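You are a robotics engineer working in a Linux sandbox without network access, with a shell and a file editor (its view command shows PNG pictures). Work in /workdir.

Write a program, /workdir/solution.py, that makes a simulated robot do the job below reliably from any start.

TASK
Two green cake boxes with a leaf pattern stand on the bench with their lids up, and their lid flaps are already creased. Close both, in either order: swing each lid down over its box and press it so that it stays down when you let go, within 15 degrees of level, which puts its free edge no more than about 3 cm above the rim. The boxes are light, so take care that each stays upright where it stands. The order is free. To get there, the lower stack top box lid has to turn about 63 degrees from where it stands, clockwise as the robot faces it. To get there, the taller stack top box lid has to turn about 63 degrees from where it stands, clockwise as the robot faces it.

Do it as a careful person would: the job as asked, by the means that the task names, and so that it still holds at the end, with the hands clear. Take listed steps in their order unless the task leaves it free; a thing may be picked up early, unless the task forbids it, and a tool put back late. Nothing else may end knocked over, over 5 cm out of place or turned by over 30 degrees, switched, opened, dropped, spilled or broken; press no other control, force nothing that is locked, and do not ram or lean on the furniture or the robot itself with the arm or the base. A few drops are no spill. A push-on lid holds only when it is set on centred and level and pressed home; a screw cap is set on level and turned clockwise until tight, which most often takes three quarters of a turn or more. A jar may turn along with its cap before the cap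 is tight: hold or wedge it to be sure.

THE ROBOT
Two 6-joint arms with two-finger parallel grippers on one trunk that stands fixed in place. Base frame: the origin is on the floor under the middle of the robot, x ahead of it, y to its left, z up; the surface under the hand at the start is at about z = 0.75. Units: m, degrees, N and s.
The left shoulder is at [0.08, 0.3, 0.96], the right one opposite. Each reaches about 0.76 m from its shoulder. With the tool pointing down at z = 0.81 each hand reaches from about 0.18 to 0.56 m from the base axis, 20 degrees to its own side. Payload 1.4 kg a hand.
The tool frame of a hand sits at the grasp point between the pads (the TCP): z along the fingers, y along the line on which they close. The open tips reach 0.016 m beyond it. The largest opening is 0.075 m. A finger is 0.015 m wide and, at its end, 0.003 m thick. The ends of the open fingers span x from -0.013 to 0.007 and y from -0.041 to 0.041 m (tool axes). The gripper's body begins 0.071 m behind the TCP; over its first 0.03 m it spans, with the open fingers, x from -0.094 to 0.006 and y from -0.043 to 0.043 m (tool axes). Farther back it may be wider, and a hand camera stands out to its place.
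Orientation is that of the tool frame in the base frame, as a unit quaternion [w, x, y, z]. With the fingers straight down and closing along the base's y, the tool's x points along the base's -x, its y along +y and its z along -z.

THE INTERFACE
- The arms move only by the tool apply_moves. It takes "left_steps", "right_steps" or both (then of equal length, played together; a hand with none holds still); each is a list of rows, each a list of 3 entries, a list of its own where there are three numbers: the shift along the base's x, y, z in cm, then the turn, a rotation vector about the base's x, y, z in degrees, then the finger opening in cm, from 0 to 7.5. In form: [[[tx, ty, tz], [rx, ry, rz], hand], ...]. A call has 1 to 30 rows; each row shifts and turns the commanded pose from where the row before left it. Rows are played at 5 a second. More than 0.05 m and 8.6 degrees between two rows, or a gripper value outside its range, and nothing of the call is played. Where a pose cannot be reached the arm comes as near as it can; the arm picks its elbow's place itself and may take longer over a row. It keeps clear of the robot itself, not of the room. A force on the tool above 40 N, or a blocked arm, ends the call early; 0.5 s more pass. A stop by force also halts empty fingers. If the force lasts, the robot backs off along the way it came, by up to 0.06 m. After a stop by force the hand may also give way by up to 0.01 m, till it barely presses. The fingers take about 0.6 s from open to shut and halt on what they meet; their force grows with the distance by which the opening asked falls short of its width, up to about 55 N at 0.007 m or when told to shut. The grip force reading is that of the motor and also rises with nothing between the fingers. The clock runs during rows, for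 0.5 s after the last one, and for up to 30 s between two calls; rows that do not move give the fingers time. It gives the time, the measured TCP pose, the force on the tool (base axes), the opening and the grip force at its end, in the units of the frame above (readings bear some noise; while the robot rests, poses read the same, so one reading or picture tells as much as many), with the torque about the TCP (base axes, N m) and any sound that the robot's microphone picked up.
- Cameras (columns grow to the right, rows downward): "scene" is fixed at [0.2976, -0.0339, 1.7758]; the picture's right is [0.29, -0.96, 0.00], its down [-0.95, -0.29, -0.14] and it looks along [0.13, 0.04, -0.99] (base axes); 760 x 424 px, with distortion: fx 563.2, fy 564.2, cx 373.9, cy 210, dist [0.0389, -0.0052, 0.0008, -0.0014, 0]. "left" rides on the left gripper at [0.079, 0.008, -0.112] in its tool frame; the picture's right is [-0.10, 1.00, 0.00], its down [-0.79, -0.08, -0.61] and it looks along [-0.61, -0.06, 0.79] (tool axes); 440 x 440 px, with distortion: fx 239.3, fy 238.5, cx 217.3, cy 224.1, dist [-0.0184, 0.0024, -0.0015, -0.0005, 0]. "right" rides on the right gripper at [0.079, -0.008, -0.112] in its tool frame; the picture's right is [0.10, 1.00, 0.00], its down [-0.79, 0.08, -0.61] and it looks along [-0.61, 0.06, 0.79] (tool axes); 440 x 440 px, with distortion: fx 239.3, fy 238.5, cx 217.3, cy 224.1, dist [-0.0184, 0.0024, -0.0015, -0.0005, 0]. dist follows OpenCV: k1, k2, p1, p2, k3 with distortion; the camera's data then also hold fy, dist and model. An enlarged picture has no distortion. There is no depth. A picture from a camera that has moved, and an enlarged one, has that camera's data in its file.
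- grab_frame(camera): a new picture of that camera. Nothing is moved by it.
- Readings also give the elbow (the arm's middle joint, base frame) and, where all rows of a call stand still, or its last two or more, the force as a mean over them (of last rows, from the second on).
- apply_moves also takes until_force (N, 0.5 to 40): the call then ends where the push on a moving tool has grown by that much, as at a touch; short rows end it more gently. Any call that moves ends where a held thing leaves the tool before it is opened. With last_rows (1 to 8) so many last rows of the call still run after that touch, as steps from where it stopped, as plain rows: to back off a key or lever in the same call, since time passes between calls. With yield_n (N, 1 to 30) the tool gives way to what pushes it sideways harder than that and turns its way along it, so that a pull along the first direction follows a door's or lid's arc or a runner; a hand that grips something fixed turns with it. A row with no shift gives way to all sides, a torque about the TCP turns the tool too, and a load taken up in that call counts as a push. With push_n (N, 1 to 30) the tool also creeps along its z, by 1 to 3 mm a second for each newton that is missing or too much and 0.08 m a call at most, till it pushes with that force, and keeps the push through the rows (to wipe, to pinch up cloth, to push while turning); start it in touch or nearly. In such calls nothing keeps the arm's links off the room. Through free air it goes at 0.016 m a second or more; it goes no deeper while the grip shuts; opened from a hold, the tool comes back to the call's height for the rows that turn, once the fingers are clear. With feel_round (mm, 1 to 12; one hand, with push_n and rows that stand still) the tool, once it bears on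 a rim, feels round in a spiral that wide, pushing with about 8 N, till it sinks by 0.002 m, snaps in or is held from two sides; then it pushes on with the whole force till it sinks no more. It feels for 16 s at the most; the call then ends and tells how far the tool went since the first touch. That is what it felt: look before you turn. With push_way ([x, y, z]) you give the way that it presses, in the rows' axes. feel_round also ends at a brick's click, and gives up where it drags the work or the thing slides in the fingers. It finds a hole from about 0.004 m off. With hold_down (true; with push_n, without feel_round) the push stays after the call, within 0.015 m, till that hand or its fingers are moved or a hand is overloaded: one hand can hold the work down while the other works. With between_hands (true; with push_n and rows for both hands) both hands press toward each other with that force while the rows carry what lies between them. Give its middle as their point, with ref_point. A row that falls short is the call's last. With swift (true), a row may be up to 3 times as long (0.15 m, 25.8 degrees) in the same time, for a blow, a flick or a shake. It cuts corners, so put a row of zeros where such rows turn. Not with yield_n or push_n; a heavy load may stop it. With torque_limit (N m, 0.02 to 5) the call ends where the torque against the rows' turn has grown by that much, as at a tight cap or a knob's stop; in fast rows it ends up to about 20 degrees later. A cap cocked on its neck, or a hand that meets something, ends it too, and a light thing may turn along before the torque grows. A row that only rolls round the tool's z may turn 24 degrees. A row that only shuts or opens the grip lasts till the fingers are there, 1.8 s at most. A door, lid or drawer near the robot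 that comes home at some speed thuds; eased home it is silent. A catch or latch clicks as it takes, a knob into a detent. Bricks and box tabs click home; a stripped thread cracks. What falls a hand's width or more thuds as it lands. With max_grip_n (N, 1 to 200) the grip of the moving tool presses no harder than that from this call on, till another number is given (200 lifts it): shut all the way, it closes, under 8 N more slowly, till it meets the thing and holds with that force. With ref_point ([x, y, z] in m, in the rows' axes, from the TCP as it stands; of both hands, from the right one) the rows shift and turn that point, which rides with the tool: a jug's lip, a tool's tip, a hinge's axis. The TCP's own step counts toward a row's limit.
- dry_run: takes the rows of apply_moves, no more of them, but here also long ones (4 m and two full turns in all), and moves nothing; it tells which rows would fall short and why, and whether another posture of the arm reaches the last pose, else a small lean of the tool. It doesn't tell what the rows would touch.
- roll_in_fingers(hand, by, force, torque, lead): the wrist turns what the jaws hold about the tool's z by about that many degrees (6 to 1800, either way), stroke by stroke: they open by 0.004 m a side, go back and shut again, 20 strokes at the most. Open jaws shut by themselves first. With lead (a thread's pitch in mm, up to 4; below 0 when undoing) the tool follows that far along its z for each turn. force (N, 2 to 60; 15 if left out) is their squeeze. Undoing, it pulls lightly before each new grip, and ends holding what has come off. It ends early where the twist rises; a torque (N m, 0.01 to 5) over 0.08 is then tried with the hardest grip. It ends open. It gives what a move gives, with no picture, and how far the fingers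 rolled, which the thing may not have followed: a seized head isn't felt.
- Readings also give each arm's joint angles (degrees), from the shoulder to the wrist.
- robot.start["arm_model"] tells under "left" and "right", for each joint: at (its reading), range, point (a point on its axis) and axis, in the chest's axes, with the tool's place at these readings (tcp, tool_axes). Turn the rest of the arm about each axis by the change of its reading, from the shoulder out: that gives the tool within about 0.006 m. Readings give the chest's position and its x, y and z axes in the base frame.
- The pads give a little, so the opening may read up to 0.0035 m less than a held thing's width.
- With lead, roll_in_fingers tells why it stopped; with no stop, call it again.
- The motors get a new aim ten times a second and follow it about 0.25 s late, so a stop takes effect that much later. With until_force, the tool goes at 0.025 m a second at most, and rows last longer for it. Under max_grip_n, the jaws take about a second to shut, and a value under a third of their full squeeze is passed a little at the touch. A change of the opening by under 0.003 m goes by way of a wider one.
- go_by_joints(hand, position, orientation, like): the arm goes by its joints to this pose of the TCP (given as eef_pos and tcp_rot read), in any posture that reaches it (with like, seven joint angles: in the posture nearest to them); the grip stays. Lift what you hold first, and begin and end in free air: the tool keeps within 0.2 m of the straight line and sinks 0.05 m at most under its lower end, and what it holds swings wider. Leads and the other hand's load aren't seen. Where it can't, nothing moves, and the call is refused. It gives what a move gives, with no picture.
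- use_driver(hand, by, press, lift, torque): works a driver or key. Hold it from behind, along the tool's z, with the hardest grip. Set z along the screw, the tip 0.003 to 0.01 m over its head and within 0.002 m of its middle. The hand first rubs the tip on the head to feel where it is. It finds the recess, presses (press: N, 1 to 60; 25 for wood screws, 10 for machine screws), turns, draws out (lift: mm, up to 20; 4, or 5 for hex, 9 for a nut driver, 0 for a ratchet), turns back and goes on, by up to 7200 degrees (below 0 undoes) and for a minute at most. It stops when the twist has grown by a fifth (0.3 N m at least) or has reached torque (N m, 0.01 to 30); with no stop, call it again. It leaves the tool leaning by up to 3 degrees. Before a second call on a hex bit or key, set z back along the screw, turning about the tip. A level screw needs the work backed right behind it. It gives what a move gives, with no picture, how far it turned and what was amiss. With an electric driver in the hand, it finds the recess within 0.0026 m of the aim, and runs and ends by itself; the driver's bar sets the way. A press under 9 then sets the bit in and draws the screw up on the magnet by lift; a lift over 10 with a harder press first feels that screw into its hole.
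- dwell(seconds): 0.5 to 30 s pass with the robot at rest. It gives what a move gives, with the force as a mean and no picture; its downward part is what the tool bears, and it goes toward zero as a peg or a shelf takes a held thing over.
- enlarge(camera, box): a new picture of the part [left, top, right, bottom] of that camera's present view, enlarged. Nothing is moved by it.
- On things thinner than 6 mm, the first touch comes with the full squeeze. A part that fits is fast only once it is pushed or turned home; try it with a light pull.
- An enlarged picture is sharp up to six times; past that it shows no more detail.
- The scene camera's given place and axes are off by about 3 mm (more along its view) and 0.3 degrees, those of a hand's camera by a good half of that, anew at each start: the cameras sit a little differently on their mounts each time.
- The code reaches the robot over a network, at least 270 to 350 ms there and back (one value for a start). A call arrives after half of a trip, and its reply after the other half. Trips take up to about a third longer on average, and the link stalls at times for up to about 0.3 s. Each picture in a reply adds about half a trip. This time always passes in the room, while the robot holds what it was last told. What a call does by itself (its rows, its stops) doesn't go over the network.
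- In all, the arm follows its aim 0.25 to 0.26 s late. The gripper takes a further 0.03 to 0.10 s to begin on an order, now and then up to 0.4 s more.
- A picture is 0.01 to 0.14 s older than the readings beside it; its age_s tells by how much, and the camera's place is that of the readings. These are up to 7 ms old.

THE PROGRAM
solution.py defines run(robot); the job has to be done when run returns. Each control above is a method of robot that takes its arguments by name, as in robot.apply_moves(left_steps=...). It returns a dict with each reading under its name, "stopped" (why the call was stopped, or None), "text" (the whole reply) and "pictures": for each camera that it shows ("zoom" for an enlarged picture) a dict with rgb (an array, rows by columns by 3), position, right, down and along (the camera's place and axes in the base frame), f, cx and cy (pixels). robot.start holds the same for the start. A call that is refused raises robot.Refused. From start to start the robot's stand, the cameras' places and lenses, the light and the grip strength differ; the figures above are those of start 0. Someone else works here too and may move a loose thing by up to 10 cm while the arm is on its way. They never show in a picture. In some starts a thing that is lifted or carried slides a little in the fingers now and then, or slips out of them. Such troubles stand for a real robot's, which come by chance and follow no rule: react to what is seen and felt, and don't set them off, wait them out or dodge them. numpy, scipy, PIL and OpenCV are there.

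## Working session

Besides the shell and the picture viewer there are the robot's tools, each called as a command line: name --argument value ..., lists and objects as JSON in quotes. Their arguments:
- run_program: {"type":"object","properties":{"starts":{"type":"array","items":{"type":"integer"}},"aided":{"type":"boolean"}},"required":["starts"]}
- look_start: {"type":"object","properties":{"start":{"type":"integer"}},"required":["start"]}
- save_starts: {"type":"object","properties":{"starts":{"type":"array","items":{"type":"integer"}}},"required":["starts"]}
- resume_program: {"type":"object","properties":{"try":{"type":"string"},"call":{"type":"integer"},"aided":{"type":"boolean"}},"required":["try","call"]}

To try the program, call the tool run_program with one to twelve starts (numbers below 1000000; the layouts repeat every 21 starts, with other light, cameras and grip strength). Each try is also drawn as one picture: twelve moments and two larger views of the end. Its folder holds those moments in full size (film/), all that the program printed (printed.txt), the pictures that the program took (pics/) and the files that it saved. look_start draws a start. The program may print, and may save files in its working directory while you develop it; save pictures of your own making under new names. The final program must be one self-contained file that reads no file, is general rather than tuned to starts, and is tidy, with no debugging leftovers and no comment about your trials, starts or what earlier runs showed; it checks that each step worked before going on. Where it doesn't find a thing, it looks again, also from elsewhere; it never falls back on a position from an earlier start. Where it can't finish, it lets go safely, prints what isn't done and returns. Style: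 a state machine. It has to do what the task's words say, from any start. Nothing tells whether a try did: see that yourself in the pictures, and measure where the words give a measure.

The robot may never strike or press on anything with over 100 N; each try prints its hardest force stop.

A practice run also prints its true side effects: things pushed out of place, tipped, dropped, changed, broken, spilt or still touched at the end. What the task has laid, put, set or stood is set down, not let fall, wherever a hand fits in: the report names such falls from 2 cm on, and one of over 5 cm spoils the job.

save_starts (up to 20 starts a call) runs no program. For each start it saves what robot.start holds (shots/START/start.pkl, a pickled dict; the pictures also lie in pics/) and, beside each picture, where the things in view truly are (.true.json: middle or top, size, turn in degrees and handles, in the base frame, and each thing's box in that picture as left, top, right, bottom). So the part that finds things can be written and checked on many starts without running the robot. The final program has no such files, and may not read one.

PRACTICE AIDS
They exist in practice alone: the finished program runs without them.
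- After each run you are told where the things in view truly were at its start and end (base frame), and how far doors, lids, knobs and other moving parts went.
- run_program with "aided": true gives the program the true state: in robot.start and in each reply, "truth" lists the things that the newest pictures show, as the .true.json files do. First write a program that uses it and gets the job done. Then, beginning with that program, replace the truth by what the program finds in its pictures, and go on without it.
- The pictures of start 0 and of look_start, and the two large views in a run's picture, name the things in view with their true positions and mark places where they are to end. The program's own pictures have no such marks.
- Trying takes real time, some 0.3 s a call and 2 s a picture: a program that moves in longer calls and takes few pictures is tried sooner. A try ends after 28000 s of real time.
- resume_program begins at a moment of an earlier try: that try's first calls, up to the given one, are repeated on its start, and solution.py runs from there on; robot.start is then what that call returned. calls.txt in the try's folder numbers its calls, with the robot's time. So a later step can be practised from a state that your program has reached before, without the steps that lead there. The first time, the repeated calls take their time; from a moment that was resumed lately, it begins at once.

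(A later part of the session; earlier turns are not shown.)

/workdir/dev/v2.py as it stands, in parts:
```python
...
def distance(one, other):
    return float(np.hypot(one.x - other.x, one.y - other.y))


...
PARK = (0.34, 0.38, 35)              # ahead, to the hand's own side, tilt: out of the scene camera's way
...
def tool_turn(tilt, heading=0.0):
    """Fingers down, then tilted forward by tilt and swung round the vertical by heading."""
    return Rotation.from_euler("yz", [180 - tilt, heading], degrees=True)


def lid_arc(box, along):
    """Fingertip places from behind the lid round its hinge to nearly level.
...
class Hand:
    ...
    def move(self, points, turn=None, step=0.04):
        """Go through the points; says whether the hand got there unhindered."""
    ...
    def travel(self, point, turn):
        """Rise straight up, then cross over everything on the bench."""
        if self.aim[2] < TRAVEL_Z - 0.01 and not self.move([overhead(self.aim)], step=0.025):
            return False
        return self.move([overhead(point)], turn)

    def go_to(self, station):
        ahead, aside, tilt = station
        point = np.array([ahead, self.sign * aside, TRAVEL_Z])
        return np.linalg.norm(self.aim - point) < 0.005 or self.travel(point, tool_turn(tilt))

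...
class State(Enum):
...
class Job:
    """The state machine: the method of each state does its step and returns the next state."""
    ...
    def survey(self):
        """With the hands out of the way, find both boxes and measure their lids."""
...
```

run_program --starts '[0,1,2,3,4,7]'

```text
start 0: the program ran to its end; ended at 77 s after 45 calls; force stops 0; side effects: none; picture: runs/008_start0/film.png
truly, at the start (base frame, m): lower stack top box lid middle [0.5, 0.154, 0.871], turned to 27.4 degrees (shut 90.0, open -25.0); taller stack top box lid middle [0.5, -0.086, 0.871], turned to 27.4 degrees (shut 90.0, open -25.0); lower stack top box left dust flap middle [0.434, 0.134, 0.861], turned to 94.9 degrees (shut 89.0, open 0.0); taller stack top box left dust flap middle [0.434, -0.106, 0.861], turned to 94.9 degrees (shut 89.0, open 0.0); taller stack top box tuck flap middle [0.5, -0.123, 0.919], turned to 95.3 degrees (shut 82.0, open 0.0); lower stack top box tuck flap middle [0.5, 0.117, 0.919], turned to 95.3 degrees (shut 82.0, open 0.0); cake box middle [0.5, -0.121, 0.784], turned 0.0 degrees; cake box middle [0.5, 0.119, 0.784], turned 0.0 degrees; lower stack top box right dust flap middle [0.566, 0.134, 0.861], turned to 94.9 degrees (shut 89.0, open 0.0); order card middle [0.6, -0.3, 0.75], turned -88.0 degrees; taller stack top box right dust flap middle [0.566, -0.106, 0.861], turned to 94.9 degrees (shut 89.0, open 0.0); ink pad middle [0.599, -0.455, 0.757], turned -90.0 degrees; top green box blank tuck flap middle [0.648, 0.413, 0.758], turned to -0.1 degrees (shut 90.0, open 0.0); green box blank tuck flap middle [0.645, 0.42, 0.754], turned to 0.0 degrees (shut 90.0, open 0.0); green box blank tuck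 flap middle [0.651, 0.426, 0.756], turned to -0.0 degrees (shut 90.0, open 0.0); green box blank tuck flap middle [0.652, 0.446, 0.752], turned to 0.0 degrees (shut 90.0, open 0.0)
truly, at the end (base frame, m): lower stack top box lid middle [0.498, 0.123, 0.825], turned to 83.3 degrees (shut 90.0, open -25.0); taller stack top box lid middle [0.5, -0.119, 0.825], turned to 83.3 degrees (shut 90.0, open -25.0); taller stack top box tuck flap middle [0.5, -0.179, 0.822], turned to 95.1 degrees (shut 82.0, open 0.0); taller stack top box left dust flap middle [0.434, -0.121, 0.803], turned to 95.2 degrees (shut 89.0, open 0.0); lower stack top box left dust flap middle [0.432, 0.121, 0.803], turned to 95.1 degrees (shut 89.0, open 0.0); ink pad middle [0.599, -0.455, 0.757], turned -90.0 degrees; order card middle [0.6, -0.3, 0.75], turned -88.0 degrees; cake box middle [0.5, -0.122, 0.784], turned 0.0 degrees; cake box middle [0.498, 0.12, 0.784], turned 0.0 degrees; taller stack top box right dust flap middle [0.566, -0.122, 0.803], turned to 95.3 degrees (shut 89.0, open 0.0); top green box blank tuck flap middle [0.648, 0.413, 0.758], turned to -0.1 degrees (shut 90.0, open 0.0); green box blank tuck flap middle [0.645, 0.42, 0.754], turned to 0.0 degrees (shut 90.0, open 0.0); green box blank tuck flap middle [0.648, 0.413, 0.757], turned to -0.1 degrees (shut 90.0, open 0.0); lower stack top box tuck flap middle [0.498, 0.063, 0.822], turned to 95.1 degrees (shut 82.0, open 0.0); green box blank tuck flap middle [0.646, 0.421, 0.753], turned to 0.0 degrees (shut 90.0, open 0.0); lower stack top box right dust flap middle [0.564, 0.12, 0.803], turned to 95.1 degrees (shut 89.0, open 0.0)
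truly, parts that move: lower stack top box lid turns from 90 (shut) to -25 (open) degrees: 27.4 at the start, 27.4 to 95.7 on the way, 83.3 at the end; taller stack top box lid turns from 90 (shut) to -25 (open) degrees: 27.4 at the start, 27.4 to 95.7 on the way, 83.3 at the end; lower stack top box left dust flap turns from 89 (shut) to 0 (open) degrees: 94.9 at the start, 94.9 to 95.1 on the way, 95.1 at the end; taller stack top box left dust flap turns from 89 (shut) to 0 (open) degrees: 94.9 at the start, 94.9 to 95.4 on the way, 95.2 at the end; taller stack top box tuck flap turns from 82 (shut) to 0 (open) degrees: 95.3 at the start, 95.1 to 95.3 on the way, 95.1 at the end; lower stack top box tuck flap turns from 82 (shut) to 0 (open) degrees: 95.3 at the start, 95.1 to 95.3 on the way, 95.1 at the end; lower stack top box right dust flap turns from 89 (shut) to 0 (open) degrees: 94.9 at the start, 94.9 to 95.1 on the way, 95.1 at the end; taller stack top box right dust flap turns from 89 (shut) to 0 (open) degrees: 94.9 at the start, 94.9 to 95.5 on the way, 95.3 at the end
Seen: box at (0.496, 0.120), turned 0 degrees, lid 62.5 degrees above level; box at (0.495, -0.119), turned 0 degrees, lid 62.2 degrees above level
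FALSE BELIEF box at (0.557, 0.164), turned 8 degrees, lid 62.5 degrees above level instead of box at (0.496, 0.120), turned 0 degrees, lid 62.5 degrees above level
Not where it was seen before: box at (0.519, 0.114), turned 8 degrees, lid 62.5 degrees above level
Seen: box at (0.495, 0.122), turned -1 degrees, lid 7.9 degrees above level; box at (0.495, -0.119), turned 0 degrees, lid 62.3 degrees above level
FALSE BELIEF box at (0.526, -0.203), turned 0 degrees, lid 62.3 degrees above level instead of box at (0.495, -0.119), turned 0 degrees, lid 62.3 degrees above level
Not where it was seen before: box at (0.502, -0.118), turned 0 degrees, lid 62.3 degrees above level
Seen: box at (0.494, 0.122), turned -1 degrees, lid 7.7 degrees above level; box at (0.495, -0.119), turned 0 degrees, lid 11.2 degrees above level
Shut: box at (0.494, 0.122), turned -1 degrees, lid 7.7 degrees above level
Shut: box at (0.495, -0.119), turned 0 degrees, lid 11.2 degrees above level

start 1: the program ran to its end; ended at 97 s after 50 calls; force stops 0; side effects: none; picture: runs/008_start1/film.png
truly, at the start (base frame, m): lower stack top box lid middle [0.5, 0.104, 0.871], turned to 27.4 degrees (shut 90.0, open -25.0); taller stack top box lid middle [0.5, -0.136, 0.871], turned to 27.4 degrees (shut 90.0, open -25.0); taller stack top box left dust flap middle [0.434, -0.156, 0.861], turned to 94.9 degrees (shut 89.0, open 0.0); taller stack top box tuck flap middle [0.5, -0.173, 0.919], turned to 95.3 degrees (shut 82.0, open 0.0); cake box middle [0.5, -0.171, 0.784], turned 0.0 degrees; lower stack top box left dust flap middle [0.434, 0.084, 0.861], turned to 94.9 degrees (shut 89.0, open 0.0); order card middle [0.6, -0.35, 0.75], turned -88.0 degrees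; lower stack top box tuck flap middle [0.5, 0.067, 0.919], turned to 95.3 degrees (shut 82.0, open 0.0); cake box middle [0.5, 0.069, 0.784], turned 0.0 degrees; lower stack top box right dust flap middle [0.566, 0.084, 0.861], turned to 94.9 degrees (shut 89.0, open 0.0); top green box blank tuck flap middle [0.648, 0.363, 0.758], turned to -0.1 degrees (shut 90.0, open 0.0); green box blank tuck flap middle [0.645, 0.37, 0.754], turned to 0.0 degrees (shut 90.0, open 0.0); green box blank tuck flap middle [0.648, 0.363, 0.757], turned to -0.1 degrees (shut 90.0, open 0.0); green box blank tuck flap middle [0.646, 0.371, 0.753], turned to 0.0 degrees (shut 90.0, open 0.0); green box blank tuck flap middle [0.651, 0.376, 0.756], turned to -0.0 degrees (shut 90.0, open 0.0); green box blank tuck flap middle [0.652, 0.396, 0.752], turned to 0.0 degrees (shut 90.0, open 0.0)
truly, at the end (base frame, m): lower stack top box lid middle [0.498, 0.073, 0.825], turned to 83.3 degrees (shut 90.0, open -25.0); taller stack top box lid middle [0.5, -0.17, 0.825], turned to 83.3 degrees (shut 90.0, open -25.0); taller stack top box tuck flap middle [0.499, -0.23, 0.822], turned to 95.1 degrees (shut 82.0, open 0.0); taller stack top box left dust flap middle [0.434, -0.172, 0.803], turned to 95.2 degrees (shut 89.0, open 0.0); cake box middle [0.5, -0.172, 0.784], turned 0.0 degrees; order card middle [0.6, -0.35, 0.75], turned -88.0 degrees; taller stack top box right dust flap middle [0.566, -0.172, 0.803], turned to 95.3 degrees (shut 89.0, open 0.0); lower stack top box left dust flap middle [0.432, 0.071, 0.803], turned to 95.0 degrees (shut 89.0, open 0.0); ink pad middle [0.599, -0.505, 0.757], turned -90.0 degrees; green box blank tuck flap middle [0.645, 0.37, 0.754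], turned to 0.0 degrees (shut 90.0, open 0.0); top green box blank tuck flap middle [0.648, 0.363, 0.758], turned to -0.1 degrees (shut 90.0, open 0.0); green box blank tuck flap middle [0.648, 0.363, 0.757], turned to -0.1 degrees (shut 90.0, open 0.0); green box blank tuck flap middle [0.646, 0.371, 0.753], turned to 0.0 degrees (shut 90.0, open 0.0); green box blank tuck flap middle [0.651, 0.376, 0.756], turned to -0.0 degrees (shut 90.0, open 0.0); green box blank tuck flap middle [0.652, 0.396, 0.752], turned to 0.0 degrees (shut 90.0, open 0.0); cake box middle [0.498, 0.07, 0.784], turned 0.0 degrees
truly, parts that move: lower stack top box lid turns from 90 (shut) to -25 (open) degrees: 27.4 at the start, 27.2 to 95.6 on the way, 83.3 at the end; taller stack top box lid turns from 90 (shut) to -25 (open) degrees: 27.4 at the start, 27.4 to 95.8 on the way, 83.3 at the end; taller stack top box left dust flap turns from 89 (shut) to 0 (open) degrees: 94.9 at the start, 94.9 to 95.5 on the way, 95.2 at the end; taller stack top box tuck flap turns from 82 (shut) to 0 (open) degrees: 95.3 at the start, 95.1 to 95.3 on the way, 95.1 at the end; lower stack top box left dust flap turns from 89 (shut) to 0 (open) degrees: 94.9 at the start, 94.9 to 95 on the way, 95 at the end; lower stack top box tuck flap turns from 82 (shut) to 0 (open) degrees: 95.3 at the start, 95.2 to 95.5 on the way, 95.2 at the end; lower stack top box right dust flap turns from 89 (shut) to 0 (open) degrees: 94.9 at the start, 94.9 to 95 on the way, 95 at the end; top green box blank tuck flap turns from 90 (shut) to 0 (open) degrees: -0.1 at the start, -0.1 to -0.1 on the way, -0.1 at the end
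Seen: box at (0.500, 0.066), turned 0 degrees, lid 62.5 degrees above level; box at (0.498, -0.173), turned 0 degrees, lid 62.8 degrees above level
FALSE BELIEF box at (0.572, 0.010), turned 0 degrees, lid 62.5 degrees above level instead of box at (0.500, 0.066), turned 0 degrees, lid 62.5 degrees above level
The lid is not in front of the hand; looking again.
Seen: box at (0.499, 0.066), turned 0 degrees, lid 62.6 degrees above level; box at (0.498, -0.173), turned 0 degrees, lid 62.7 degrees above level
Seen: box at (0.498, 0.067), turned -1 degrees, lid 7.7 degrees above level; box at (0.498, -0.173), turned 0 degrees, lid 62.7 degrees above level
FALSE BELIEF box at (0.556, -0.124), turned 8 degrees, lid 62.7 degrees above level instead of box at (0.498, -0.173), turned 0 degrees, lid 62.7 degrees above level
Not where it was seen before: box at (0.497, -0.166), turned -4 degrees, lid 62.7 degrees above level
Seen: box at (0.498, 0.067), turned -1 degrees, lid 8.2 degrees above level; box at (0.498, -0.174), turned -1 degrees, lid 6.5 degrees above level
Shut: box at (0.498, 0.067), turned -1 degrees, lid 8.2 degrees above level
Shut: box at (0.498, -0.174), turned -1 degrees, lid 6.5 degrees above level

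start 2: the program ran to its end; ended at 95 s after 53 calls; force stops 0; side effects: none; picture: runs/008_start2/film.png
truly, at the start (base frame, m): lower stack top box lid middle [0.55, 0.154, 0.871], turned to 27.4 degrees (shut 90.0, open -25.0); taller stack top box lid middle [0.55, -0.086, 0.871], turned to 27.4 degrees (shut 90.0, open -25.0); lower stack top box left dust flap middle [0.484, 0.134, 0.861], turned to 94.9 degrees (shut 89.0, open 0.0); taller stack top box left dust flap middle [0.484, -0.106, 0.861], turned to 94.9 degrees (shut 89.0, open 0.0); taller stack top box tuck flap middle [0.55, -0.123, 0.919], turned to 95.3 degrees (shut 82.0, open 0.0); lower stack top box tuck flap middle [0.55, 0.117, 0.919], turned to 95.3 degrees (shut 82.0, open 0.0); cake box middle [0.55, -0.121, 0.784], turned 0.0 degrees; cake box middle [0.55, 0.119, 0.784], turned 0.0 degrees; lower stack top box right dust flap middle [0.616, 0.134, 0.861], turned to 94.9 degrees (shut 89.0, open 0.0); order card middle [0.65, -0.3, 0.75], turned -88.0 degrees; taller stack top box right dust flap middle [0.616, -0.106, 0.861], turned to 94.9 degrees (shut 89.0, open 0.0); ink pad middle [0.649, -0.455, 0.757], turned -90.0 degrees; top green box blank tuck flap middle [0.698, 0.413, 0.758], turned to -0.1 degrees (shut 90.0, open 0.0); green box blank tuck flap middle [0.695, 0.42, 0.754], turned to 0.0 degrees (shut 90.0, open 0.0); green box blank tuck flap middle [0.701, 0.426, 0.756], turned to -0.0 degrees (shut 90.0, open 0.0); green box blank tuck flap middle [0.702, 0.446, 0.752], turned to 0.0 degrees (shut 90.0, open 0.0)
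truly, at the end (base frame, m): lower stack top box lid middle [0.548, 0.123, 0.825], turned to 83.3 degrees (shut 90.0, open -25.0); taller stack top box lid middle [0.549, -0.119, 0.825], turned to 83.3 degrees (shut 90.0, open -25.0); taller stack top box tuck flap middle [0.549, -0.179, 0.822], turned to 95.1 degrees (shut 82.0, open 0.0); taller stack top box left dust flap middle [0.483, -0.121, 0.803], turned to 95.0 degrees (shut 89.0, open 0.0); lower stack top box left dust flap middle [0.482, 0.121, 0.803], turned to 95.3 degrees (shut 89.0, open 0.0); cake box middle [0.549, -0.122, 0.784], turned 0.0 degrees; cake box middle [0.548, 0.12, 0.784], turned -1.0 degrees; ink pad middle [0.649, -0.455, 0.757], turned -90.0 degrees; order card middle [0.65, -0.3, 0.75], turned -88.0 degrees; lower stack top box tuck flap middle [0.548, 0.063, 0.822], turned to 95.1 degrees (shut 82.0, open 0.0); taller stack top box right dust flap middle [0.615, -0.122, 0.803], turned to 95.0 degrees (shut 89.0, open 0.0); lower stack top box right dust flap middle [0.614, 0.12, 0.803], turned to 95.3 degrees (shut 89.0, open 0.0); green box blank tuck flap middle [0.695, 0.42, 0.754], turned to 0.0 degrees (shut 90.0, open 0.0); top green box blank tuck flap middle [0.698, 0.413, 0.758], turned to -0.1 degrees (shut 90.0, open 0.0); green box blank tuck flap middle [0.698, 0.413, 0.757], turned to -0.1 degrees (shut 90.0, open 0.0); green box blank tuck flap middle [0.696, 0.421, 0.753], turned to 0.0 degrees (shut 90.0, open 0.0)
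truly, parts that move: lower stack top box lid turns from 90 (shut) to -25 (open) degrees: 27.4 at the start, 27.4 to 95.7 on the way, 83.3 at the end; taller stack top box lid turns from 90 (shut) to -25 (open) degrees: 27.4 at the start, 27.4 to 95.7 on the way, 83.3 at the end; lower stack top box left dust flap turns from 89 (shut) to 0 (open) degrees: 94.9 at the start, 94.9 to 95.5 on the way, 95.3 at the end; taller stack top box left dust flap turns from 89 (shut) to 0 (open) degrees: 94.9 at the start, 94.9 to 95 on the way, 95 at the end; taller stack top box tuck flap turns from 82 (shut) to 0 (open) degrees: 95.3 at the start, 95.1 to 95.3 on the way, 95.1 at the end; lower stack top box tuck flap turns from 82 (shut) to 0 (open) degrees: 95.3 at the start, 95.1 to 95.3 on the way, 95.1 at the end; lower stack top box right dust flap turns from 89 (shut) to 0 (open) degrees: 94.9 at the start, 94.9 to 95.5 on the way, 95.3 at the end; taller stack top box right dust flap turns from 89 (shut) to 0 (open) degrees: 94.9 at the start, 94.9 to 95 on the way, 95 at the end
Seen: box at (0.551, 0.118), turned 0 degrees, lid 62.8 degrees above level; box at (0.551, -0.122), turned 0 degrees, lid 62.6 degrees above level
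FALSE BELIEF box at (0.622, 0.168), turned 0 degrees, lid 62.8 degrees above level instead of box at (0.551, 0.118), turned 0 degrees, lid 62.8 degrees above level
Not where it was seen before: box at (0.554, 0.116), turned 0 degrees, lid 62.8 degrees above level
Seen: box at (0.549, 0.120), turned -1 degrees, lid 7.4 degrees above level; box at (0.551, -0.122), turned 0 degrees, lid 62.6 degrees above level
FALSE BELIEF box at (0.625, -0.076), turned 0 degrees, lid 62.6 degrees above level instead of box at (0.551, -0.122), turned 0 degrees, lid 62.6 degrees above level
The lid is not in front of the hand; looking again.
Seen: box at (0.550, 0.120), turned -1 degrees, lid 7.0 degrees above level; box at (0.551, -0.122), turned 0 degrees, lid 62.5 degrees above level
Seen: box at (0.549, 0.120), turned -1 degrees, lid 6.9 degrees above level; box at (0.550, -0.123), turned -1 degrees, lid 9.6 degrees above level
Shut: box at (0.549, 0.120), turned -1 degrees, lid 6.9 degrees above level
Shut: box at (0.550, -0.123), turned -1 degrees, lid 9.6 degrees above level

start 3: the program ran to its end; ended at 81 s after 45 calls; force stops 0; side effects: none; picture: runs/008_start3/film.png
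truly, at the start (base frame, m): lower stack top box lid middle [0.5, 0.154, 0.871], turned to 27.4 degrees (shut 90.0, open -25.0); taller stack top box lid middle [0.5, -0.086, 0.871], turned to 27.4 degrees (shut 90.0, open -25.0); lower stack top box left dust flap middle [0.434, 0.134, 0.861], turned to 94.9 degrees (shut 89.0, open 0.0); taller stack top box left dust flap middle [0.434, -0.106, 0.861], turned to 94.9 degrees (shut 89.0, open 0.0); taller stack top box tuck flap middle [0.5, -0.123, 0.919], turned to 95.3 degrees (shut 82.0, open 0.0); lower stack top box tuck flap middle [0.5, 0.117, 0.919], turned to 95.3 degrees (shut 82.0, open 0.0); cake box middle [0.5, -0.121, 0.784], turned 0.0 degrees; cake box middle [0.5, 0.119, 0.784], turned 0.0 degrees; lower stack top box right dust flap middle [0.566, 0.134, 0.861], turned to 94.9 degrees (shut 89.0, open 0.0); order card middle [0.6, -0.3, 0.75], turned -88.0 degrees; taller stack top box right dust flap middle [0.566, -0.106, 0.861], turned to 94.9 degrees (shut 89.0, open 0.0); ink pad middle [0.599, -0.455, 0.757], turned -90.0 degrees; top green box blank tuck flap middle [0.648, 0.413, 0.758], turned to -0.1 degrees (shut 90.0, open 0.0); green box blank tuck flap middle [0.645, 0.42, 0.754], turned to 0.0 degrees (shut 90.0, open 0.0); green box blank tuck flap middle [0.651, 0.426, 0.756], turned to -0.0 degrees (shut 90.0, open 0.0); green box blank tuck flap middle [0.652, 0.446, 0.752], turned to 0.0 degrees (shut 90.0, open 0.0)
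truly, at the end (base frame, m): lower stack top box lid middle [0.497, 0.123, 0.825], turned to 83.2 degrees (shut 90.0, open -25.0); taller stack top box lid middle [0.499, -0.118, 0.825], turned to 83.2 degrees (shut 90.0, open -25.0); taller stack top box tuck flap middle [0.498, -0.178, 0.822], turned to 95.1 degrees (shut 82.0, open 0.0); lower stack top box left dust flap middle [0.431, 0.122, 0.803], turned to 95.1 degrees (shut 89.0, open 0.0); taller stack top box left dust flap middle [0.433, -0.12, 0.803], turned to 95.1 degrees (shut 89.0, open 0.0); ink pad middle [0.599, -0.455, 0.757], turned -90.0 degrees; order card middle [0.6, -0.3, 0.75], turned -88.0 degrees; cake box middle [0.497, 0.121, 0.784], turned -1.0 degrees; cake box middle [0.499, -0.12, 0.784], turned -1.0 degrees; lower stack top box tuck flap middle [0.496, 0.063, 0.822], turned to 95.1 degrees (shut 82.0, open 0.0); lower stack top box right dust flap middle [0.563, 0.12, 0.803], turned to 95.1 degrees (shut 89.0, open 0.0); taller stack top box right dust flap middle [0.565, -0.121, 0.803], turned to 95.1 degrees (shut 89.0, open 0.0); top green box blank tuck flap middle [0.648, 0.413, 0.758], turned to -0.1 degrees (shut 90.0, open 0.0); green box blank tuck flap middle [0.645, 0.42, 0.754], turned to 0.0 degrees (shut 90.0, open 0.0); green box blank tuck flap middle [0.648, 0.413, 0.757], turned to -0.1 degrees (shut 90.0, open 0.0); green box blank tuck flap middle [0.646, 0.421, 0.753], turned to 0.0 degrees (shut 90.0, open 0.0)
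truly, parts that move: lower stack top box lid turns from 90 (shut) to -25 (open) degrees: 27.4 at the start, 27.4 to 95.7 on the way, 83.2 at the end; taller stack top box lid turns from 90 (shut) to -25 (open) degrees: 27.4 at the start, 27.4 to 95.7 on the way, 83.2 at the end; lower stack top box left dust flap turns from 89 (shut) to 0 (open) degrees: 94.9 at the start, 94.9 to 95.1 on the way, 95.1 at the end; taller stack top box left dust flap turns from 89 (shut) to 0 (open) degrees: 94.9 at the start, 94.9 to 95.1 on the way, 95.1 at the end; taller stack top box tuck flap turns from 82 (shut) to 0 (open) degrees: 95.3 at the start, 95.1 to 98.2 on the way, 95.1 at the end; lower stack top box tuck flap turns from 82 (shut) to 0 (open) degrees: 95.3 at the start, 95.1 to 95.3 on the way, 95.1 at the end; lower stack top box right dust flap turns from 89 (shut) to 0 (open) degrees: 94.9 at the start, 94.9 to 95.1 on the way, 95.1 at the end; taller stack top box right dust flap turns from 89 (shut) to 0 (open) degrees: 94.9 at the start, 94.9 to 95.1 on the way, 95.1 at the end
Seen: box at (0.496, 0.120), turned 0 degrees, lid 62.7 degrees above level; box at (0.496, -0.119), turned 0 degrees, lid 62.5 degrees above level
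FALSE BELIEF box at (0.507, 0.170), turned 0 degrees, lid 62.7 degrees above level instead of box at (0.496, 0.120), turned 0 degrees, lid 62.7 degrees above level
Not where it was seen before: box at (0.505, 0.116), turned 0 degrees, lid 62.7 degrees above level
Seen: box at (0.493, 0.123), turned -1 degrees, lid 7.7 degrees above level; box at (0.496, -0.119), turned 0 degrees, lid 62.5 degrees above level
FALSE BELIEF box at (0.521, -0.170), turned 10 degrees, lid 62.5 degrees above level instead of box at (0.496, -0.119), turned 0 degrees, lid 62.5 degrees above level
Not where it was seen before: box at (0.502, -0.121), turned 10 degrees, lid 62.5 degrees above level
Seen: box at (0.493, 0.123), turned -1 degrees, lid 7.9 degrees above level; box at (0.494, -0.118), turned -1 degrees, lid 10.5 degrees above level
Shut: box at (0.493, 0.123), turned -1 degrees, lid 7.9 degrees above level
Shut: box at (0.494, -0.118), turned -1 degrees, lid 10.5 degrees above level

start 4: the program ran to its end; ended at 94 s after 50 calls; force stops 0; side effects: none; picture: runs/008_start4/film.png
truly, at the start (base frame, m): lower stack top box lid middle [0.5, 0.104, 0.871], turned to 27.4 degrees (shut 90.0, open -25.0); taller stack top box lid middle [0.5, -0.136, 0.871], turned to 27.4 degrees (shut 90.0, open -25.0); taller stack top box left dust flap middle [0.434, -0.156, 0.861], turned to 94.9 degrees (shut 89.0, open 0.0); taller stack top box tuck flap middle [0.5, -0.173, 0.919], turned to 95.3 degrees (shut 82.0, open 0.0); cake box middle [0.5, -0.171, 0.784], turned 0.0 degrees; lower stack top box left dust flap middle [0.434, 0.084, 0.861], turned to 94.9 degrees (shut 89.0, open 0.0); taller stack top box right dust flap middle [0.566, -0.156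, 0.861], turned to 94.9 degrees (shut 89.0, open 0.0); order card middle [0.6, -0.35, 0.75], turned -88.0 degrees; lower stack top box tuck flap middle [0.5, 0.067, 0.919], turned to 95.3 degrees (shut 82.0, open 0.0); cake box middle [0.5, 0.069, 0.784], turned 0.0 degrees; lower stack top box right dust flap middle [0.566, 0.084, 0.861], turned to 94.9 degrees (shut 89.0, open 0.0); top green box blank tuck flap middle [0.648, 0.363, 0.758], turned to -0.1 degrees (shut 90.0, open 0.0); green box blank tuck flap middle [0.645, 0.37, 0.754], turned to 0.0 degrees (shut 90.0, open 0.0); green box blank tuck flap middle [0.648, 0.363, 0.757], turned to -0.1 degrees (shut 90.0, open 0.0); green box blank tuck flap middle [0.646, 0.371, 0.753], turned to 0.0 degrees (shut 90.0, open 0.0); green box blank tuck flap middle [0.651, 0.376, 0.756], turned to -0.0 degrees (shut 90.0, open 0.0)
truly, at the end (base frame, m): lower stack top box lid middle [0.498, 0.073, 0.825], turned to 83.3 degrees (shut 90.0, open -25.0); taller stack top box lid middle [0.5, -0.168, 0.825], turned to 83.2 degrees (shut 90.0, open -25.0); taller stack top box tuck flap middle [0.5, -0.228, 0.822], turned to 95.1 degrees (shut 82.0, open 0.0); taller stack top box left dust flap middle [0.434, -0.17, 0.803], turned to 95.0 degrees (shut 89.0, open 0.0); cake box middle [0.5, -0.171, 0.784], turned 0.0 degrees; order card middle [0.6, -0.35, 0.75], turned -88.0 degrees; lower stack top box left dust flap middle [0.432, 0.071, 0.803], turned to 95.1 degrees (shut 89.0, open 0.0); taller stack top box right dust flap middle [0.566, -0.171, 0.803], turned to 95.0 degrees (shut 89.0, open 0.0); ink pad middle [0.599, -0.505, 0.757], turned -90.0 degrees; green box blank tuck flap middle [0.645,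 0.37, 0.754], turned to 0.0 degrees (shut 90.0, open 0.0); top green box blank tuck flap middle [0.648, 0.363, 0.758], turned to -0.1 degrees (shut 90.0, open 0.0); green box blank tuck flap middle [0.648, 0.363, 0.757], turned to -0.1 degrees (shut 90.0, open 0.0); green box blank tuck flap middle [0.646, 0.371, 0.753], turned to 0.0 degrees (shut 90.0, open 0.0); green box blank tuck flap middle [0.651, 0.376, 0.756], turned to -0.0 degrees (shut 90.0, open 0.0); green box blank tuck flap middle [0.652, 0.396, 0.752], turned to 0.0 degrees (shut 90.0, open 0.0); cake box middle [0.498, 0.071, 0.784], turned 0.0 degrees
truly, parts that move: lower stack top box lid turns from 90 (shut) to -25 (open) degrees: 27.4 at the start, 27.4 to 95.8 on the way, 83.3 at the end; taller stack top box lid turns from 90 (shut) to -25 (open) degrees: 27.4 at the start, 27.4 to 95.7 on the way, 83.2 at the end; taller stack top box left dust flap turns from 89 (shut) to 0 (open) degrees: 94.9 at the start, 94.9 to 95 on the way, 95 at the end; taller stack top box tuck flap turns from 82 (shut) to 0 (open) degrees: 95.3 at the start, 95.1 to 95.3 on the way, 95.1 at the end; lower stack top box left dust flap turns from 89 (shut) to 0 (open) degrees: 94.9 at the start, 94.9 to 95.1 on the way, 95.1 at the end; taller stack top box right dust flap turns from 89 (shut) to 0 (open) degrees: 94.9 at the start, 94.9 to 95 on the way, 95 at the end; lower stack top box tuck flap turns from 82 (shut) to 0 (open) degrees: 95.3 at the start, 95.1 to 95.3 on the way, 95.1 at the end; lower stack top box right dust flap turns from 89 (shut) to 0 (open) degrees: 94.9 at the start, 94.9 to 95.1 on the way, 95.1 at the end
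Seen: box at (0.506, 0.070), turned 0 degrees, lid 62.5 degrees above level; box at (0.506, -0.169), turned 0 degrees, lid 62.4 degrees above level
FALSE BELIEF box at (0.466, 0.149), turned 6 degrees, lid 62.5 degrees above level instead of box at (0.506, 0.070), turned 0 degrees, lid 62.5 degrees above level
Not where it was seen before: box at (0.518, 0.067), turned 6 degrees, lid 62.5 degrees above level
Seen: box at (0.505, 0.072), turned 0 degrees, lid 6.6 degrees above level; box at (0.506, -0.169), turned 0 degrees, lid 62.3 degrees above level
FALSE BELIEF box at (0.545, -0.102), turned 3 degrees, lid 62.3 degrees above level instead of box at (0.506, -0.169), turned 0 degrees, lid 62.3 degrees above level
The lid is not in front of the hand; looking again.
Seen: box at (0.505, 0.072), turned 0 degrees, lid 7.9 degrees above level; box at (0.506, -0.169), turned 0 degrees, lid 62.2 degrees above level
Seen: box at (0.504, 0.072), turned 0 degrees, lid 8.8 degrees above level; box at (0.507, -0.169), turned -1 degrees, lid 7.6 degrees above level
Shut: box at (0.504, 0.072), turned 0 degrees, lid 8.8 degrees above level
Shut: box at (0.507, -0.169), turned -1 degrees, lid 7.6 degrees above level

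start 7: the program ran to its end; ended at 80 s after 45 calls; force stops 0; side effects: none; picture: runs/008_start7/film.png
truly, at the start (base frame, m): lower stack top box lid middle [0.5, 0.104, 0.871], turned to 27.4 degrees (shut 90.0, open -25.0); taller stack top box lid middle [0.5, -0.136, 0.871], turned to 27.4 degrees (shut 90.0, open -25.0); taller stack top box left dust flap middle [0.434, -0.156, 0.861], turned to 94.9 degrees (shut 89.0, open 0.0); taller stack top box tuck flap middle [0.5, -0.173, 0.919], turned to 95.3 degrees (shut 82.0, open 0.0); cake box middle [0.5, -0.171, 0.784], turned 0.0 degrees; lower stack top box left dust flap middle [0.434, 0.084, 0.861], turned to 94.9 degrees (shut 89.0, open 0.0); order card middle [0.6, -0.35, 0.75], turned -88.0 degrees; lower stack top box tuck flap middle [0.5, 0.067, 0.919], turned to 95.3 degrees (shut 82.0, open 0.0); cake box middle [0.5, 0.069, 0.784], turned 0.0 degrees; lower stack top box right dust flap middle [0.566, 0.084, 0.861], turned to 94.9 degrees (shut 89.0, open 0.0); top green box blank tuck flap middle [0.648, 0.363, 0.758], turned to -0.1 degrees (shut 90.0, open 0.0); green box blank tuck flap middle [0.645, 0.37, 0.754], turned to 0.0 degrees (shut 90.0, open 0.0); green box blank tuck flap middle [0.648, 0.363, 0.757], turned to -0.1 degrees (shut 90.0, open 0.0); green box blank tuck flap middle [0.646, 0.371, 0.753], turned to 0.0 degrees (shut 90.0, open 0.0); ink pad middle [0.599, -0.505, 0.757], turned -90.0 degrees; top green box blank left dust flap middle [0.72, 0.275, 0.758], turned to 0.0 degrees (shut 90.0, open 0.0)
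truly, at the end (base frame, m): lower stack top box lid middle [0.499, 0.072, 0.825], turned to 83.3 degrees (shut 90.0, open -25.0); taller stack top box lid middle [0.5, -0.169, 0.825], turned to 83.4 degrees (shut 90.0, open -25.0); taller stack top box tuck flap middle [0.5, -0.23, 0.822], turned to 95.1 degrees (shut 82.0, open 0.0); taller stack top box left dust flap middle [0.435, -0.171, 0.803], turned to 95.2 degrees (shut 89.0, open 0.0); cake box middle [0.5, -0.172, 0.784], turned 0.0 degrees; order card middle [0.6, -0.35, 0.75], turned -88.0 degrees; taller stack top box right dust flap middle [0.566, -0.172, 0.803], turned to 95.2 degrees (shut 89.0, open 0.0); lower stack top box left dust flap middle [0.433, 0.07, 0.803], turned to 95.0 degrees (shut 89.0, open 0.0); ink pad middle [0.599, -0.505, 0.757], turned -90.0 degrees; green box blank tuck flap middle [0.645, 0.37, 0.754], turned to 0.0 degrees (shut 90.0, open 0.0); top green box blank tuck flap middle [0.648, 0.363, 0.758], turned to -0.1 degrees (shut 90.0, open 0.0); green box blank tuck flap middle [0.648, 0.363, 0.757], turned to -0.1 degrees (shut 90.0, open 0.0); green box blank tuck flap middle [0.646, 0.371, 0.753], turned to 0.0 degrees (shut 90.0, open 0.0); green box blank tuck flap middle [0.651, 0.376, 0.756], turned to -0.0 degrees (shut 90.0, open 0.0); green box blank tuck flap middle [0.652, 0.396, 0.752], turned to 0.0 degrees (shut 90.0, open 0.0); cake box middle [0.499, 0.07, 0.784], turned 0.0 degrees
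truly, parts that move: lower stack top box lid turns from 90 (shut) to -25 (open) degrees: 27.4 at the start, 27.4 to 95.7 on the way, 83.3 at the end; taller stack top box lid turns from 90 (shut) to -25 (open) degrees: 27.4 at the start, 27.4 to 95.8 on the way, 83.4 at the end; taller stack top box left dust flap turns from 89 (shut) to 0 (open) degrees: 94.9 at the start, 94.9 to 95.9 on the way, 95.2 at the end; taller stack top box tuck flap turns from 82 (shut) to 0 (open) degrees: 95.3 at the start, 95.1 to 95.3 on the way, 95.1 at the end; lower stack top box left dust flap turns from 89 (shut) to 0 (open) degrees: 94.9 at the start, 94.9 to 95 on the way, 95 at the end; lower stack top box tuck flap turns from 82 (shut) to 0 (open) degrees: 95.3 at the start, 95.1 to 95.3 on the way, 95.1 at the end; lower stack top box right dust flap turns from 89 (shut) to 0 (open) degrees: 94.9 at the start, 94.9 to 95 on the way, 95 at the end; top green box blank tuck flap turns from 90 (shut) to 0 (open) degrees: -0.1 at the start, -0.1 to -0.1 on the way, -0.1 at the end
Seen: box at (0.507, 0.066), turned 0 degrees, lid 62.5 degrees above level; box at (0.506, -0.173), turned 0 degrees, lid 62.3 degrees above level
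FALSE BELIEF box at (0.513, 0.124), turned 0 degrees, lid 62.5 degrees above level instead of box at (0.507, 0.066), turned 0 degrees, lid 62.5 degrees above level
Not where it was seen before: box at (0.500, 0.069), turned 0 degrees, lid 62.5 degrees above level
Seen: box at (0.506, 0.067), turned -1 degrees, lid 7.7 degrees above level; box at (0.506, -0.173), turned 0 degrees, lid 62.3 degrees above level
FALSE BELIEF box at (0.586, -0.204), turned 6 degrees, lid 62.3 degrees above level instead of box at (0.506, -0.173), turned 0 degrees, lid 62.3 degrees above level
Not where it was seen before: box at (0.486, -0.164), turned -5 degrees, lid 62.3 degrees above level
Seen: box at (0.506, 0.067), turned -1 degrees, lid 7.7 degrees above level; box at (0.506, -0.174), turned -1 degrees, lid 8.6 degrees above level
Shut: box at (0.506, 0.067), turned -1 degrees, lid 7.7 degrees above level
Shut: box at (0.506, -0.174), turned -1 degrees, lid 8.6 degrees above level
```

```bash
cd /workdir && cat > dev/shove_tail.py <<'EOF'


# ------------------------------------------------------------------ development only: really shove the boxes first
def run(robot):
    import zlib
    seed = zlib.crc32(np.round(np.array(robot.start["left_eef_pos"]) * 1e4).astype(int).tobytes())
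    rng = np.random.default_rng(seed)
    job = Job(robot)
    job.survey()
    for hand, box in zip(job.hands, job.boxes):
        turn = tool_turn(35)
        side = rng.uniform(-0.025, 0.025)
        start = np.array([box.x - 0.105, box.y + side, 0.785])
        hand.travel(start, turn)
        hand.move([start], step=0.02)
        hand.move([start + [0.035 + 0.095, 0, 0]], step=0.01)
        hand.move([start + [0.06, 0, 0]], step=0.02)
        hand.go_to(PARK)
    print("SHOVED")
    job.run()
EOF
cat dev/v2.py dev/shove_tail.py > solution.py
```

```text
(no output)
```

run_program --starts '[2,5,1]'

```text
start 2: the program ran to its end; ended at 109 s after 57 calls; force stops 0; side effects: box was pushed out of place; box was pushed out of place; picture: runs/009_start2/film.png
truly, at the start (base frame, m): lower stack top box lid middle [0.55, 0.154, 0.871], turned to 27.4 degrees (shut 90.0, open -25.0); taller stack top box lid middle [0.55, -0.086, 0.871], turned to 27.4 degrees (shut 90.0, open -25.0); lower stack top box left dust flap middle [0.484, 0.134, 0.861], turned to 94.9 degrees (shut 89.0, open 0.0); taller stack top box left dust flap middle [0.484, -0.106, 0.861], turned to 94.9 degrees (shut 89.0, open 0.0); taller stack top box tuck flap middle [0.55, -0.123, 0.919], turned to 95.3 degrees (shut 82.0, open 0.0); lower stack top box tuck flap middle [0.55, 0.117, 0.919], turned to 95.3 degrees (shut 82.0, open 0.0); cake box middle [0.55, -0.121, 0.784], turned 0.0 degrees; cake box middle [0.55, 0.119, 0.784], turned 0.0 degrees; lower stack top box right dust flap middle [0.616, 0.134, 0.861], turned to 94.9 degrees (shut 89.0, open 0.0); order card middle [0.65, -0.3, 0.75], turned -88.0 degrees; taller stack top box right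 dust flap middle [0.616, -0.106, 0.861], turned to 94.9 degrees (shut 89.0, open 0.0); ink pad middle [0.649, -0.455, 0.757], turned -90.0 degrees; top green box blank tuck flap middle [0.698, 0.413, 0.758], turned to -0.1 degrees (shut 90.0, open 0.0); green box blank tuck flap middle [0.695, 0.42, 0.754], turned to 0.0 degrees (shut 90.0, open 0.0); green box blank tuck flap middle [0.701, 0.426, 0.756], turned to -0.0 degrees (shut 90.0, open 0.0); green box blank tuck flap middle [0.702, 0.446, 0.752], turned to 0.0 degrees (shut 90.0, open 0.0)
truly, at the end (base frame, m): lower stack top box lid middle [0.673, 0.129, 0.825], turned to 83.2 degrees (shut 90.0, open -25.0); taller stack top box lid middle [0.679, -0.108, 0.825], turned to 83.2 degrees (shut 90.0, open -25.0); ink pad middle [0.649, -0.455, 0.757], turned -90.0 degrees; order card middle [0.65, -0.3, 0.75], turned -88.0 degrees; lower stack top box left dust flap middle [0.607, 0.125, 0.803], turned to 95.2 degrees (shut 89.0, open 0.0); taller stack top box tuck flap middle [0.672, -0.168, 0.822], turned to 95.1 degrees (shut 82.0, open 0.0); taller stack top box left dust flap middle [0.613, -0.103, 0.803], turned to 95.1 degrees (shut 89.0, open 0.0); green box blank tuck flap middle [0.695, 0.42, 0.754], turned to 0.0 degrees (shut 90.0, open 0.0); top green box blank tuck flap middle [0.698, 0.413, 0.758], turned to -0.1 degrees (shut 90.0, open 0.0); green box blank tuck flap middle [0.701, 0.426, 0.756], turned to -0.0 degrees (shut 90.0, open 0.0)
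truly, parts that move: lower stack top box lid turns from 90 (shut) to -25 (open) degrees: 27.4 at the start, 26.7 to 95.7 on the way, 83.2 at the end; taller stack top box lid turns from 90 (shut) to -25 (open) degrees: 27.4 at the start, 26.9 to 95.7 on the way, 83.2 at the end; lower stack top box left dust flap turns from 89 (shut) to 0 (open) degrees: 94.9 at the start, 94.9 to 96 on the way, 95.2 at the end; taller stack top box left dust flap turns from 89 (shut) to 0 (open) degrees: 94.9 at the start, 94.9 to 96.8 on the way, 95.1 at the end; taller stack top box tuck flap turns from 82 (shut) to 0 (open) degrees: 95.3 at the start, 95.1 to 95.3 on the way, 95.1 at the end; lower stack top box tuck flap turns from 82 (shut) to 0 (open) degrees: 95.3 at the start, 95 to 95.3 on the way, 95 at the end; lower stack top box right dust flap turns from 89 (shut) to 0 (open) degrees: 94.9 at the start, 94.9 to 95 on the way, 95 at the end; taller stack top box right dust flap turns from 89 (shut) to 0 (open) degrees: 94.9 at the start, 94.9 to 95 on the way, 95 at the end
Seen: box at (0.551, 0.118), turned 0 degrees, lid 62.9 degrees above level; box at (0.551, -0.122), turned 0 degrees, lid 62.6 degrees above level
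SHOVED
Seen: box at (0.675, 0.125), turned 1 degrees, lid 62.2 degrees above level; box at (0.681, -0.110), turned -6 degrees, lid 62.5 degrees above level
Seen: box at (0.675, 0.125), turned 1 degrees, lid 7.0 degrees above level; box at (0.681, -0.110), turned -6 degrees, lid 62.4 degrees above level
Seen: box at (0.675, 0.125), turned 1 degrees, lid 7.1 degrees above level; box at (0.680, -0.112), turned -6 degrees, lid 7.2 degrees above level
Shut: box at (0.675, 0.125), turned 1 degrees, lid 7.1 degrees above level
Shut: box at (0.680, -0.112), turned -6 degrees, lid 7.2 degrees above level

start 5: the program ran to its end; ended at 112 s after 56 calls; force stops 0; side effects: box was pushed out of place; box was pushed out of place; picture: runs/009_start5/film.png
truly, at the start (base frame, m): lower stack top box lid middle [0.55, 0.154, 0.871], turned to 27.4 degrees (shut 90.0, open -25.0); taller stack top box lid middle [0.55, -0.086, 0.871], turned to 27.4 degrees (shut 90.0, open -25.0); lower stack top box left dust flap middle [0.484, 0.134, 0.861], turned to 94.9 degrees (shut 89.0, open 0.0); taller stack top box left dust flap middle [0.484, -0.106, 0.861], turned to 94.9 degrees (shut 89.0, open 0.0); taller stack top box tuck flap middle [0.55, -0.123, 0.919], turned to 95.3 degrees (shut 82.0, open 0.0); lower stack top box tuck flap middle [0.55, 0.117, 0.919], turned to 95.3 degrees (shut 82.0, open 0.0); cake box middle [0.55, -0.121, 0.784], turned 0.0 degrees; cake box middle [0.55, 0.119, 0.784], turned 0.0 degrees; lower stack top box right dust flap middle [0.616, 0.134, 0.861], turned to 94.9 degrees (shut 89.0, open 0.0); order card middle [0.65, -0.3, 0.75], turned -88.0 degrees; taller stack top box right dust flap middle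 [0.616, -0.106, 0.861], turned to 94.9 degrees (shut 89.0, open 0.0); ink pad middle [0.649, -0.455, 0.757], turned -90.0 degrees; top green box blank tuck flap middle [0.698, 0.413, 0.758], turned to -0.1 degrees (shut 90.0, open 0.0); green box blank tuck flap middle [0.695, 0.42, 0.754], turned to 0.0 degrees (shut 90.0, open 0.0); green box blank tuck flap middle [0.701, 0.426, 0.756], turned to -0.0 degrees (shut 90.0, open 0.0); green box blank tuck flap middle [0.702, 0.446, 0.752], turned to 0.0 degrees (shut 90.0, open 0.0)
truly, at the end (base frame, m): lower stack top box lid middle [0.675, 0.123, 0.825], turned to 83.2 degrees (shut 90.0, open -25.0); taller stack top box lid middle [0.67, -0.129, 0.825], turned to 83.3 degrees (shut 90.0, open -25.0); ink pad middle [0.649, -0.455, 0.757], turned -90.0 degrees; order card middle [0.65, -0.3, 0.75], turned -88.0 degrees; taller stack top box tuck flap middle [0.661, -0.189, 0.822], turned to 95.1 degrees (shut 82.0, open 0.0); taller stack top box left dust flap middle [0.604, -0.122, 0.803], turned to 95.2 degrees (shut 89.0, open 0.0); lower stack top box left dust flap middle [0.609, 0.124, 0.803], turned to 95.2 degrees (shut 89.0, open 0.0); green box blank tuck flap middle [0.695, 0.42, 0.754], turned to 0.0 degrees (shut 90.0, open 0.0); top green box blank tuck flap middle [0.698, 0.413, 0.758], turned to -0.1 degrees (shut 90.0, open 0.0); green box blank tuck flap middle [0.698, 0.413, 0.757], turned to -0.1 degrees (shut 90.0, open 0.0); green box blank tuck flap middle [0.701, 0.426, 0.756], turned to -0.0 degrees (shut 90.0, open 0.0)
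truly, parts that move: lower stack top box lid turns from 90 (shut) to -25 (open) degrees: 27.4 at the start, 27.1 to 95.7 on the way, 83.2 at the end; taller stack top box lid turns from 90 (shut) to -25 (open) degrees: 27.4 at the start, 26.4 to 95.7 on the way, 83.3 at the end; lower stack top box left dust flap turns from 89 (shut) to 0 (open) degrees: 94.9 at the start, 94.9 to 96 on the way, 95.2 at the end; taller stack top box left dust flap turns from 89 (shut) to 0 (open) degrees: 94.9 at the start, 94.9 to 96.2 on the way, 95.2 at the end; taller stack top box tuck flap turns from 82 (shut) to 0 (open) degrees: 95.3 at the start, 95.1 to 95.3 on the way, 95.1 at the end; lower stack top box tuck flap turns from 82 (shut) to 0 (open) degrees: 95.3 at the start, 95.1 to 95.3 on the way, 95.1 at the end; lower stack top box right dust flap turns from 89 (shut) to 0 (open) degrees: 94.9 at the start, 94.9 to 95 on the way, 95 at the end; taller stack top box right dust flap turns from 89 (shut) to 0 (open) degrees: 94.9 at the start, 94.9 to 95 on the way, 95 at the end
Seen: box at (0.548, 0.117), turned 0 degrees, lid 62.4 degrees above level; box at (0.547, -0.122), turned 0 degrees, lid 62.5 degrees above level
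SHOVED
Seen: box at (0.673, 0.118), turned -3 degrees, lid 62.6 degrees above level; box at (0.667, -0.133), turned -9 degrees, lid 62.7 degrees above level
Seen: box at (0.673, 0.118), turned -3 degrees, lid 6.4 degrees above level; box at (0.667, -0.133), turned -9 degrees, lid 62.5 degrees above level
Seen: box at (0.673, 0.118), turned -3 degrees, lid 6.4 degrees above level; box at (0.667, -0.134), turned -9 degrees, lid 6.3 degrees above level
Shut: box at (0.673, 0.118), turned -3 degrees, lid 6.4 degrees above level
Shut: box at (0.667, -0.134), turned -9 degrees, lid 6.3 degrees above level

start 1: the program ran to its end; ended at 114 s after 53 calls; force stops 0; side effects: box was pushed out of place; box was pushed out of place; picture: runs/009_start1/film.png
truly, at the start (base frame, m): lower stack top box lid middle [0.5, 0.104, 0.871], turned to 27.4 degrees (shut 90.0, open -25.0); taller stack top box lid middle [0.5, -0.136, 0.871], turned to 27.4 degrees (shut 90.0, open -25.0); taller stack top box left dust flap middle [0.434, -0.156, 0.861], turned to 94.9 degrees (shut 89.0, open 0.0); taller stack top box tuck flap middle [0.5, -0.173, 0.919], turned to 95.3 degrees (shut 82.0, open 0.0); cake box middle [0.5, -0.171, 0.784], turned 0.0 degrees; lower stack top box left dust flap middle [0.434, 0.084, 0.861], turned to 94.9 degrees (shut 89.0, open 0.0); order card middle [0.6, -0.35, 0.75], turned -88.0 degrees; lower stack top box tuck flap middle [0.5, 0.067, 0.919], turned to 95.3 degrees (shut 82.0, open 0.0); cake box middle [0.5, 0.069, 0.784], turned 0.0 degrees; lower stack top box right dust flap middle [0.566, 0.084, 0.861], turned to 94.9 degrees (shut 89.0, open 0.0); top green box blank tuck flap middle [0.648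, 0.363, 0.758], turned to -0.1 degrees (shut 90.0, open 0.0); green box blank tuck flap middle [0.645, 0.37, 0.754], turned to 0.0 degrees (shut 90.0, open 0.0); green box blank tuck flap middle [0.648, 0.363, 0.757], turned to -0.1 degrees (shut 90.0, open 0.0); green box blank tuck flap middle [0.646, 0.371, 0.753], turned to 0.0 degrees (shut 90.0, open 0.0); green box blank tuck flap middle [0.651, 0.376, 0.756], turned to -0.0 degrees (shut 90.0, open 0.0); green box blank tuck flap middle [0.652, 0.396, 0.752], turned to 0.0 degrees (shut 90.0, open 0.0)
truly, at the end (base frame, m): lower stack top box lid middle [0.623, 0.07, 0.825], turned to 83.2 degrees (shut 90.0, open -25.0); taller stack top box lid middle [0.621, -0.171, 0.825], turned to 83.2 degrees (shut 90.0, open -25.0); taller stack top box left dust flap middle [0.555, -0.169, 0.803], turned to 95.1 degrees (shut 89.0, open 0.0); taller stack top box tuck flap middle [0.618, -0.231, 0.822], turned to 95.1 degrees (shut 82.0, open 0.0); order card middle [0.6, -0.35, 0.75], turned -88.0 degrees; ink pad middle [0.599, -0.505, 0.757], turned -90.0 degrees; green box blank tuck flap middle [0.645, 0.37, 0.754], turned to 0.0 degrees (shut 90.0, open 0.0); top green box blank tuck flap middle [0.648, 0.363, 0.758], turned to -0.1 degrees (shut 90.0, open 0.0); green box blank tuck flap middle [0.651, 0.376, 0.756], turned to -0.0 degrees (shut 90.0, open 0.0); green box blank tuck flap middle [0.652, 0.396, 0.752], turned to 0.0 degrees (shut 90.0, open 0.0); cake box middle [0.621, -0.174, 0.784], turned -4.0 degrees; lower stack top box left dust flap middle [0.557, 0.073, 0.803], turned to 95.2 degrees (shut 89.0, open 0.0); ink pad lid middle [0.671, -0.505, 0.752], turned to 180.0 degrees (shut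 0.0, open 180.0)
truly, parts that move: lower stack top box lid turns from 90 (shut) to -25 (open) degrees: 27.4 at the start, 26.9 to 95.7 on the way, 83.2 at the end; taller stack top box lid turns from 90 (shut) to -25 (open) degrees: 27.4 at the start, 26.7 to 95.7 on the way, 83.2 at the end; taller stack top box left dust flap turns from 89 (shut) to 0 (open) degrees: 94.9 at the start, 94.9 to 96.2 on the way, 95.1 at the end; taller stack top box tuck flap turns from 82 (shut) to 0 (open) degrees: 95.3 at the start, 95.1 to 95.3 on the way, 95.1 at the end; lower stack top box left dust flap turns from 89 (shut) to 0 (open) degrees: 94.9 at the start, 94.9 to 96.2 on the way, 95.2 at the end; lower stack top box tuck flap turns from 82 (shut) to 0 (open) degrees: 95.3 at the start, 95.1 to 95.3 on the way, 95.1 at the end; lower stack top box right dust flap turns from 89 (shut) to 0 (open) degrees: 94.9 at the start, 94.9 to 95 on the way, 95 at the end; top green box blank tuck flap turns from 90 (shut) to 0 (open) degrees: -0.1 at the start, -0.1 to -0.1 on the way, -0.1 at the end
Seen: box at (0.500, 0.066), turned 0 degrees, lid 62.6 degrees above level; box at (0.498, -0.173), turned -1 degrees, lid 62.8 degrees above level
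SHOVED
Seen: box at (0.624, 0.062), turned -4 degrees, lid 62.6 degrees above level; box at (0.621, -0.175), turned -4 degrees, lid 63.0 degrees above level
Seen: box at (0.622, 0.064), turned -5 degrees, lid 6.7 degrees above level; box at (0.621, -0.175), turned -4 degrees, lid 62.8 degrees above level
Seen: box at (0.622, 0.064), turned -5 degrees, lid 6.2 degrees above level; box at (0.619, -0.177), turned -4 degrees, lid 5.8 degrees above level
Shut: box at (0.622, 0.064), turned -5 degrees, lid 6.2 degrees above level
Shut: box at (0.619, -0.177), turned -4 degrees, lid 5.8 degrees above level
```

```bash
cd /workdir && cat > dev/blind_tail.py <<'EOF'


# ------------------------------------------------------------------ development only: blind scene camera, short first stroke
def run(robot):
    job = Job(robot)
    job.look_from_above = lambda yaws: []
    true_swing, cut = job.swing, []

    def swing():
        if all(distance(job.target, other) > 0.12 for other in cut):
            cut.append(job.target)
            arc = lid_arc(job.target, job.stroke.along)
            job.stroke.hand.move(arc[:len(arc) - (1 if len(cut) == 1 else 4)], step=0.015)
            print("CUT SHORT")
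            return State.SURVEY
        return true_swing()
    job.swing = swing
    job.run()
EOF
cat dev/v2.py dev/blind_tail.py > solution.py
```

```text
(no output)
```

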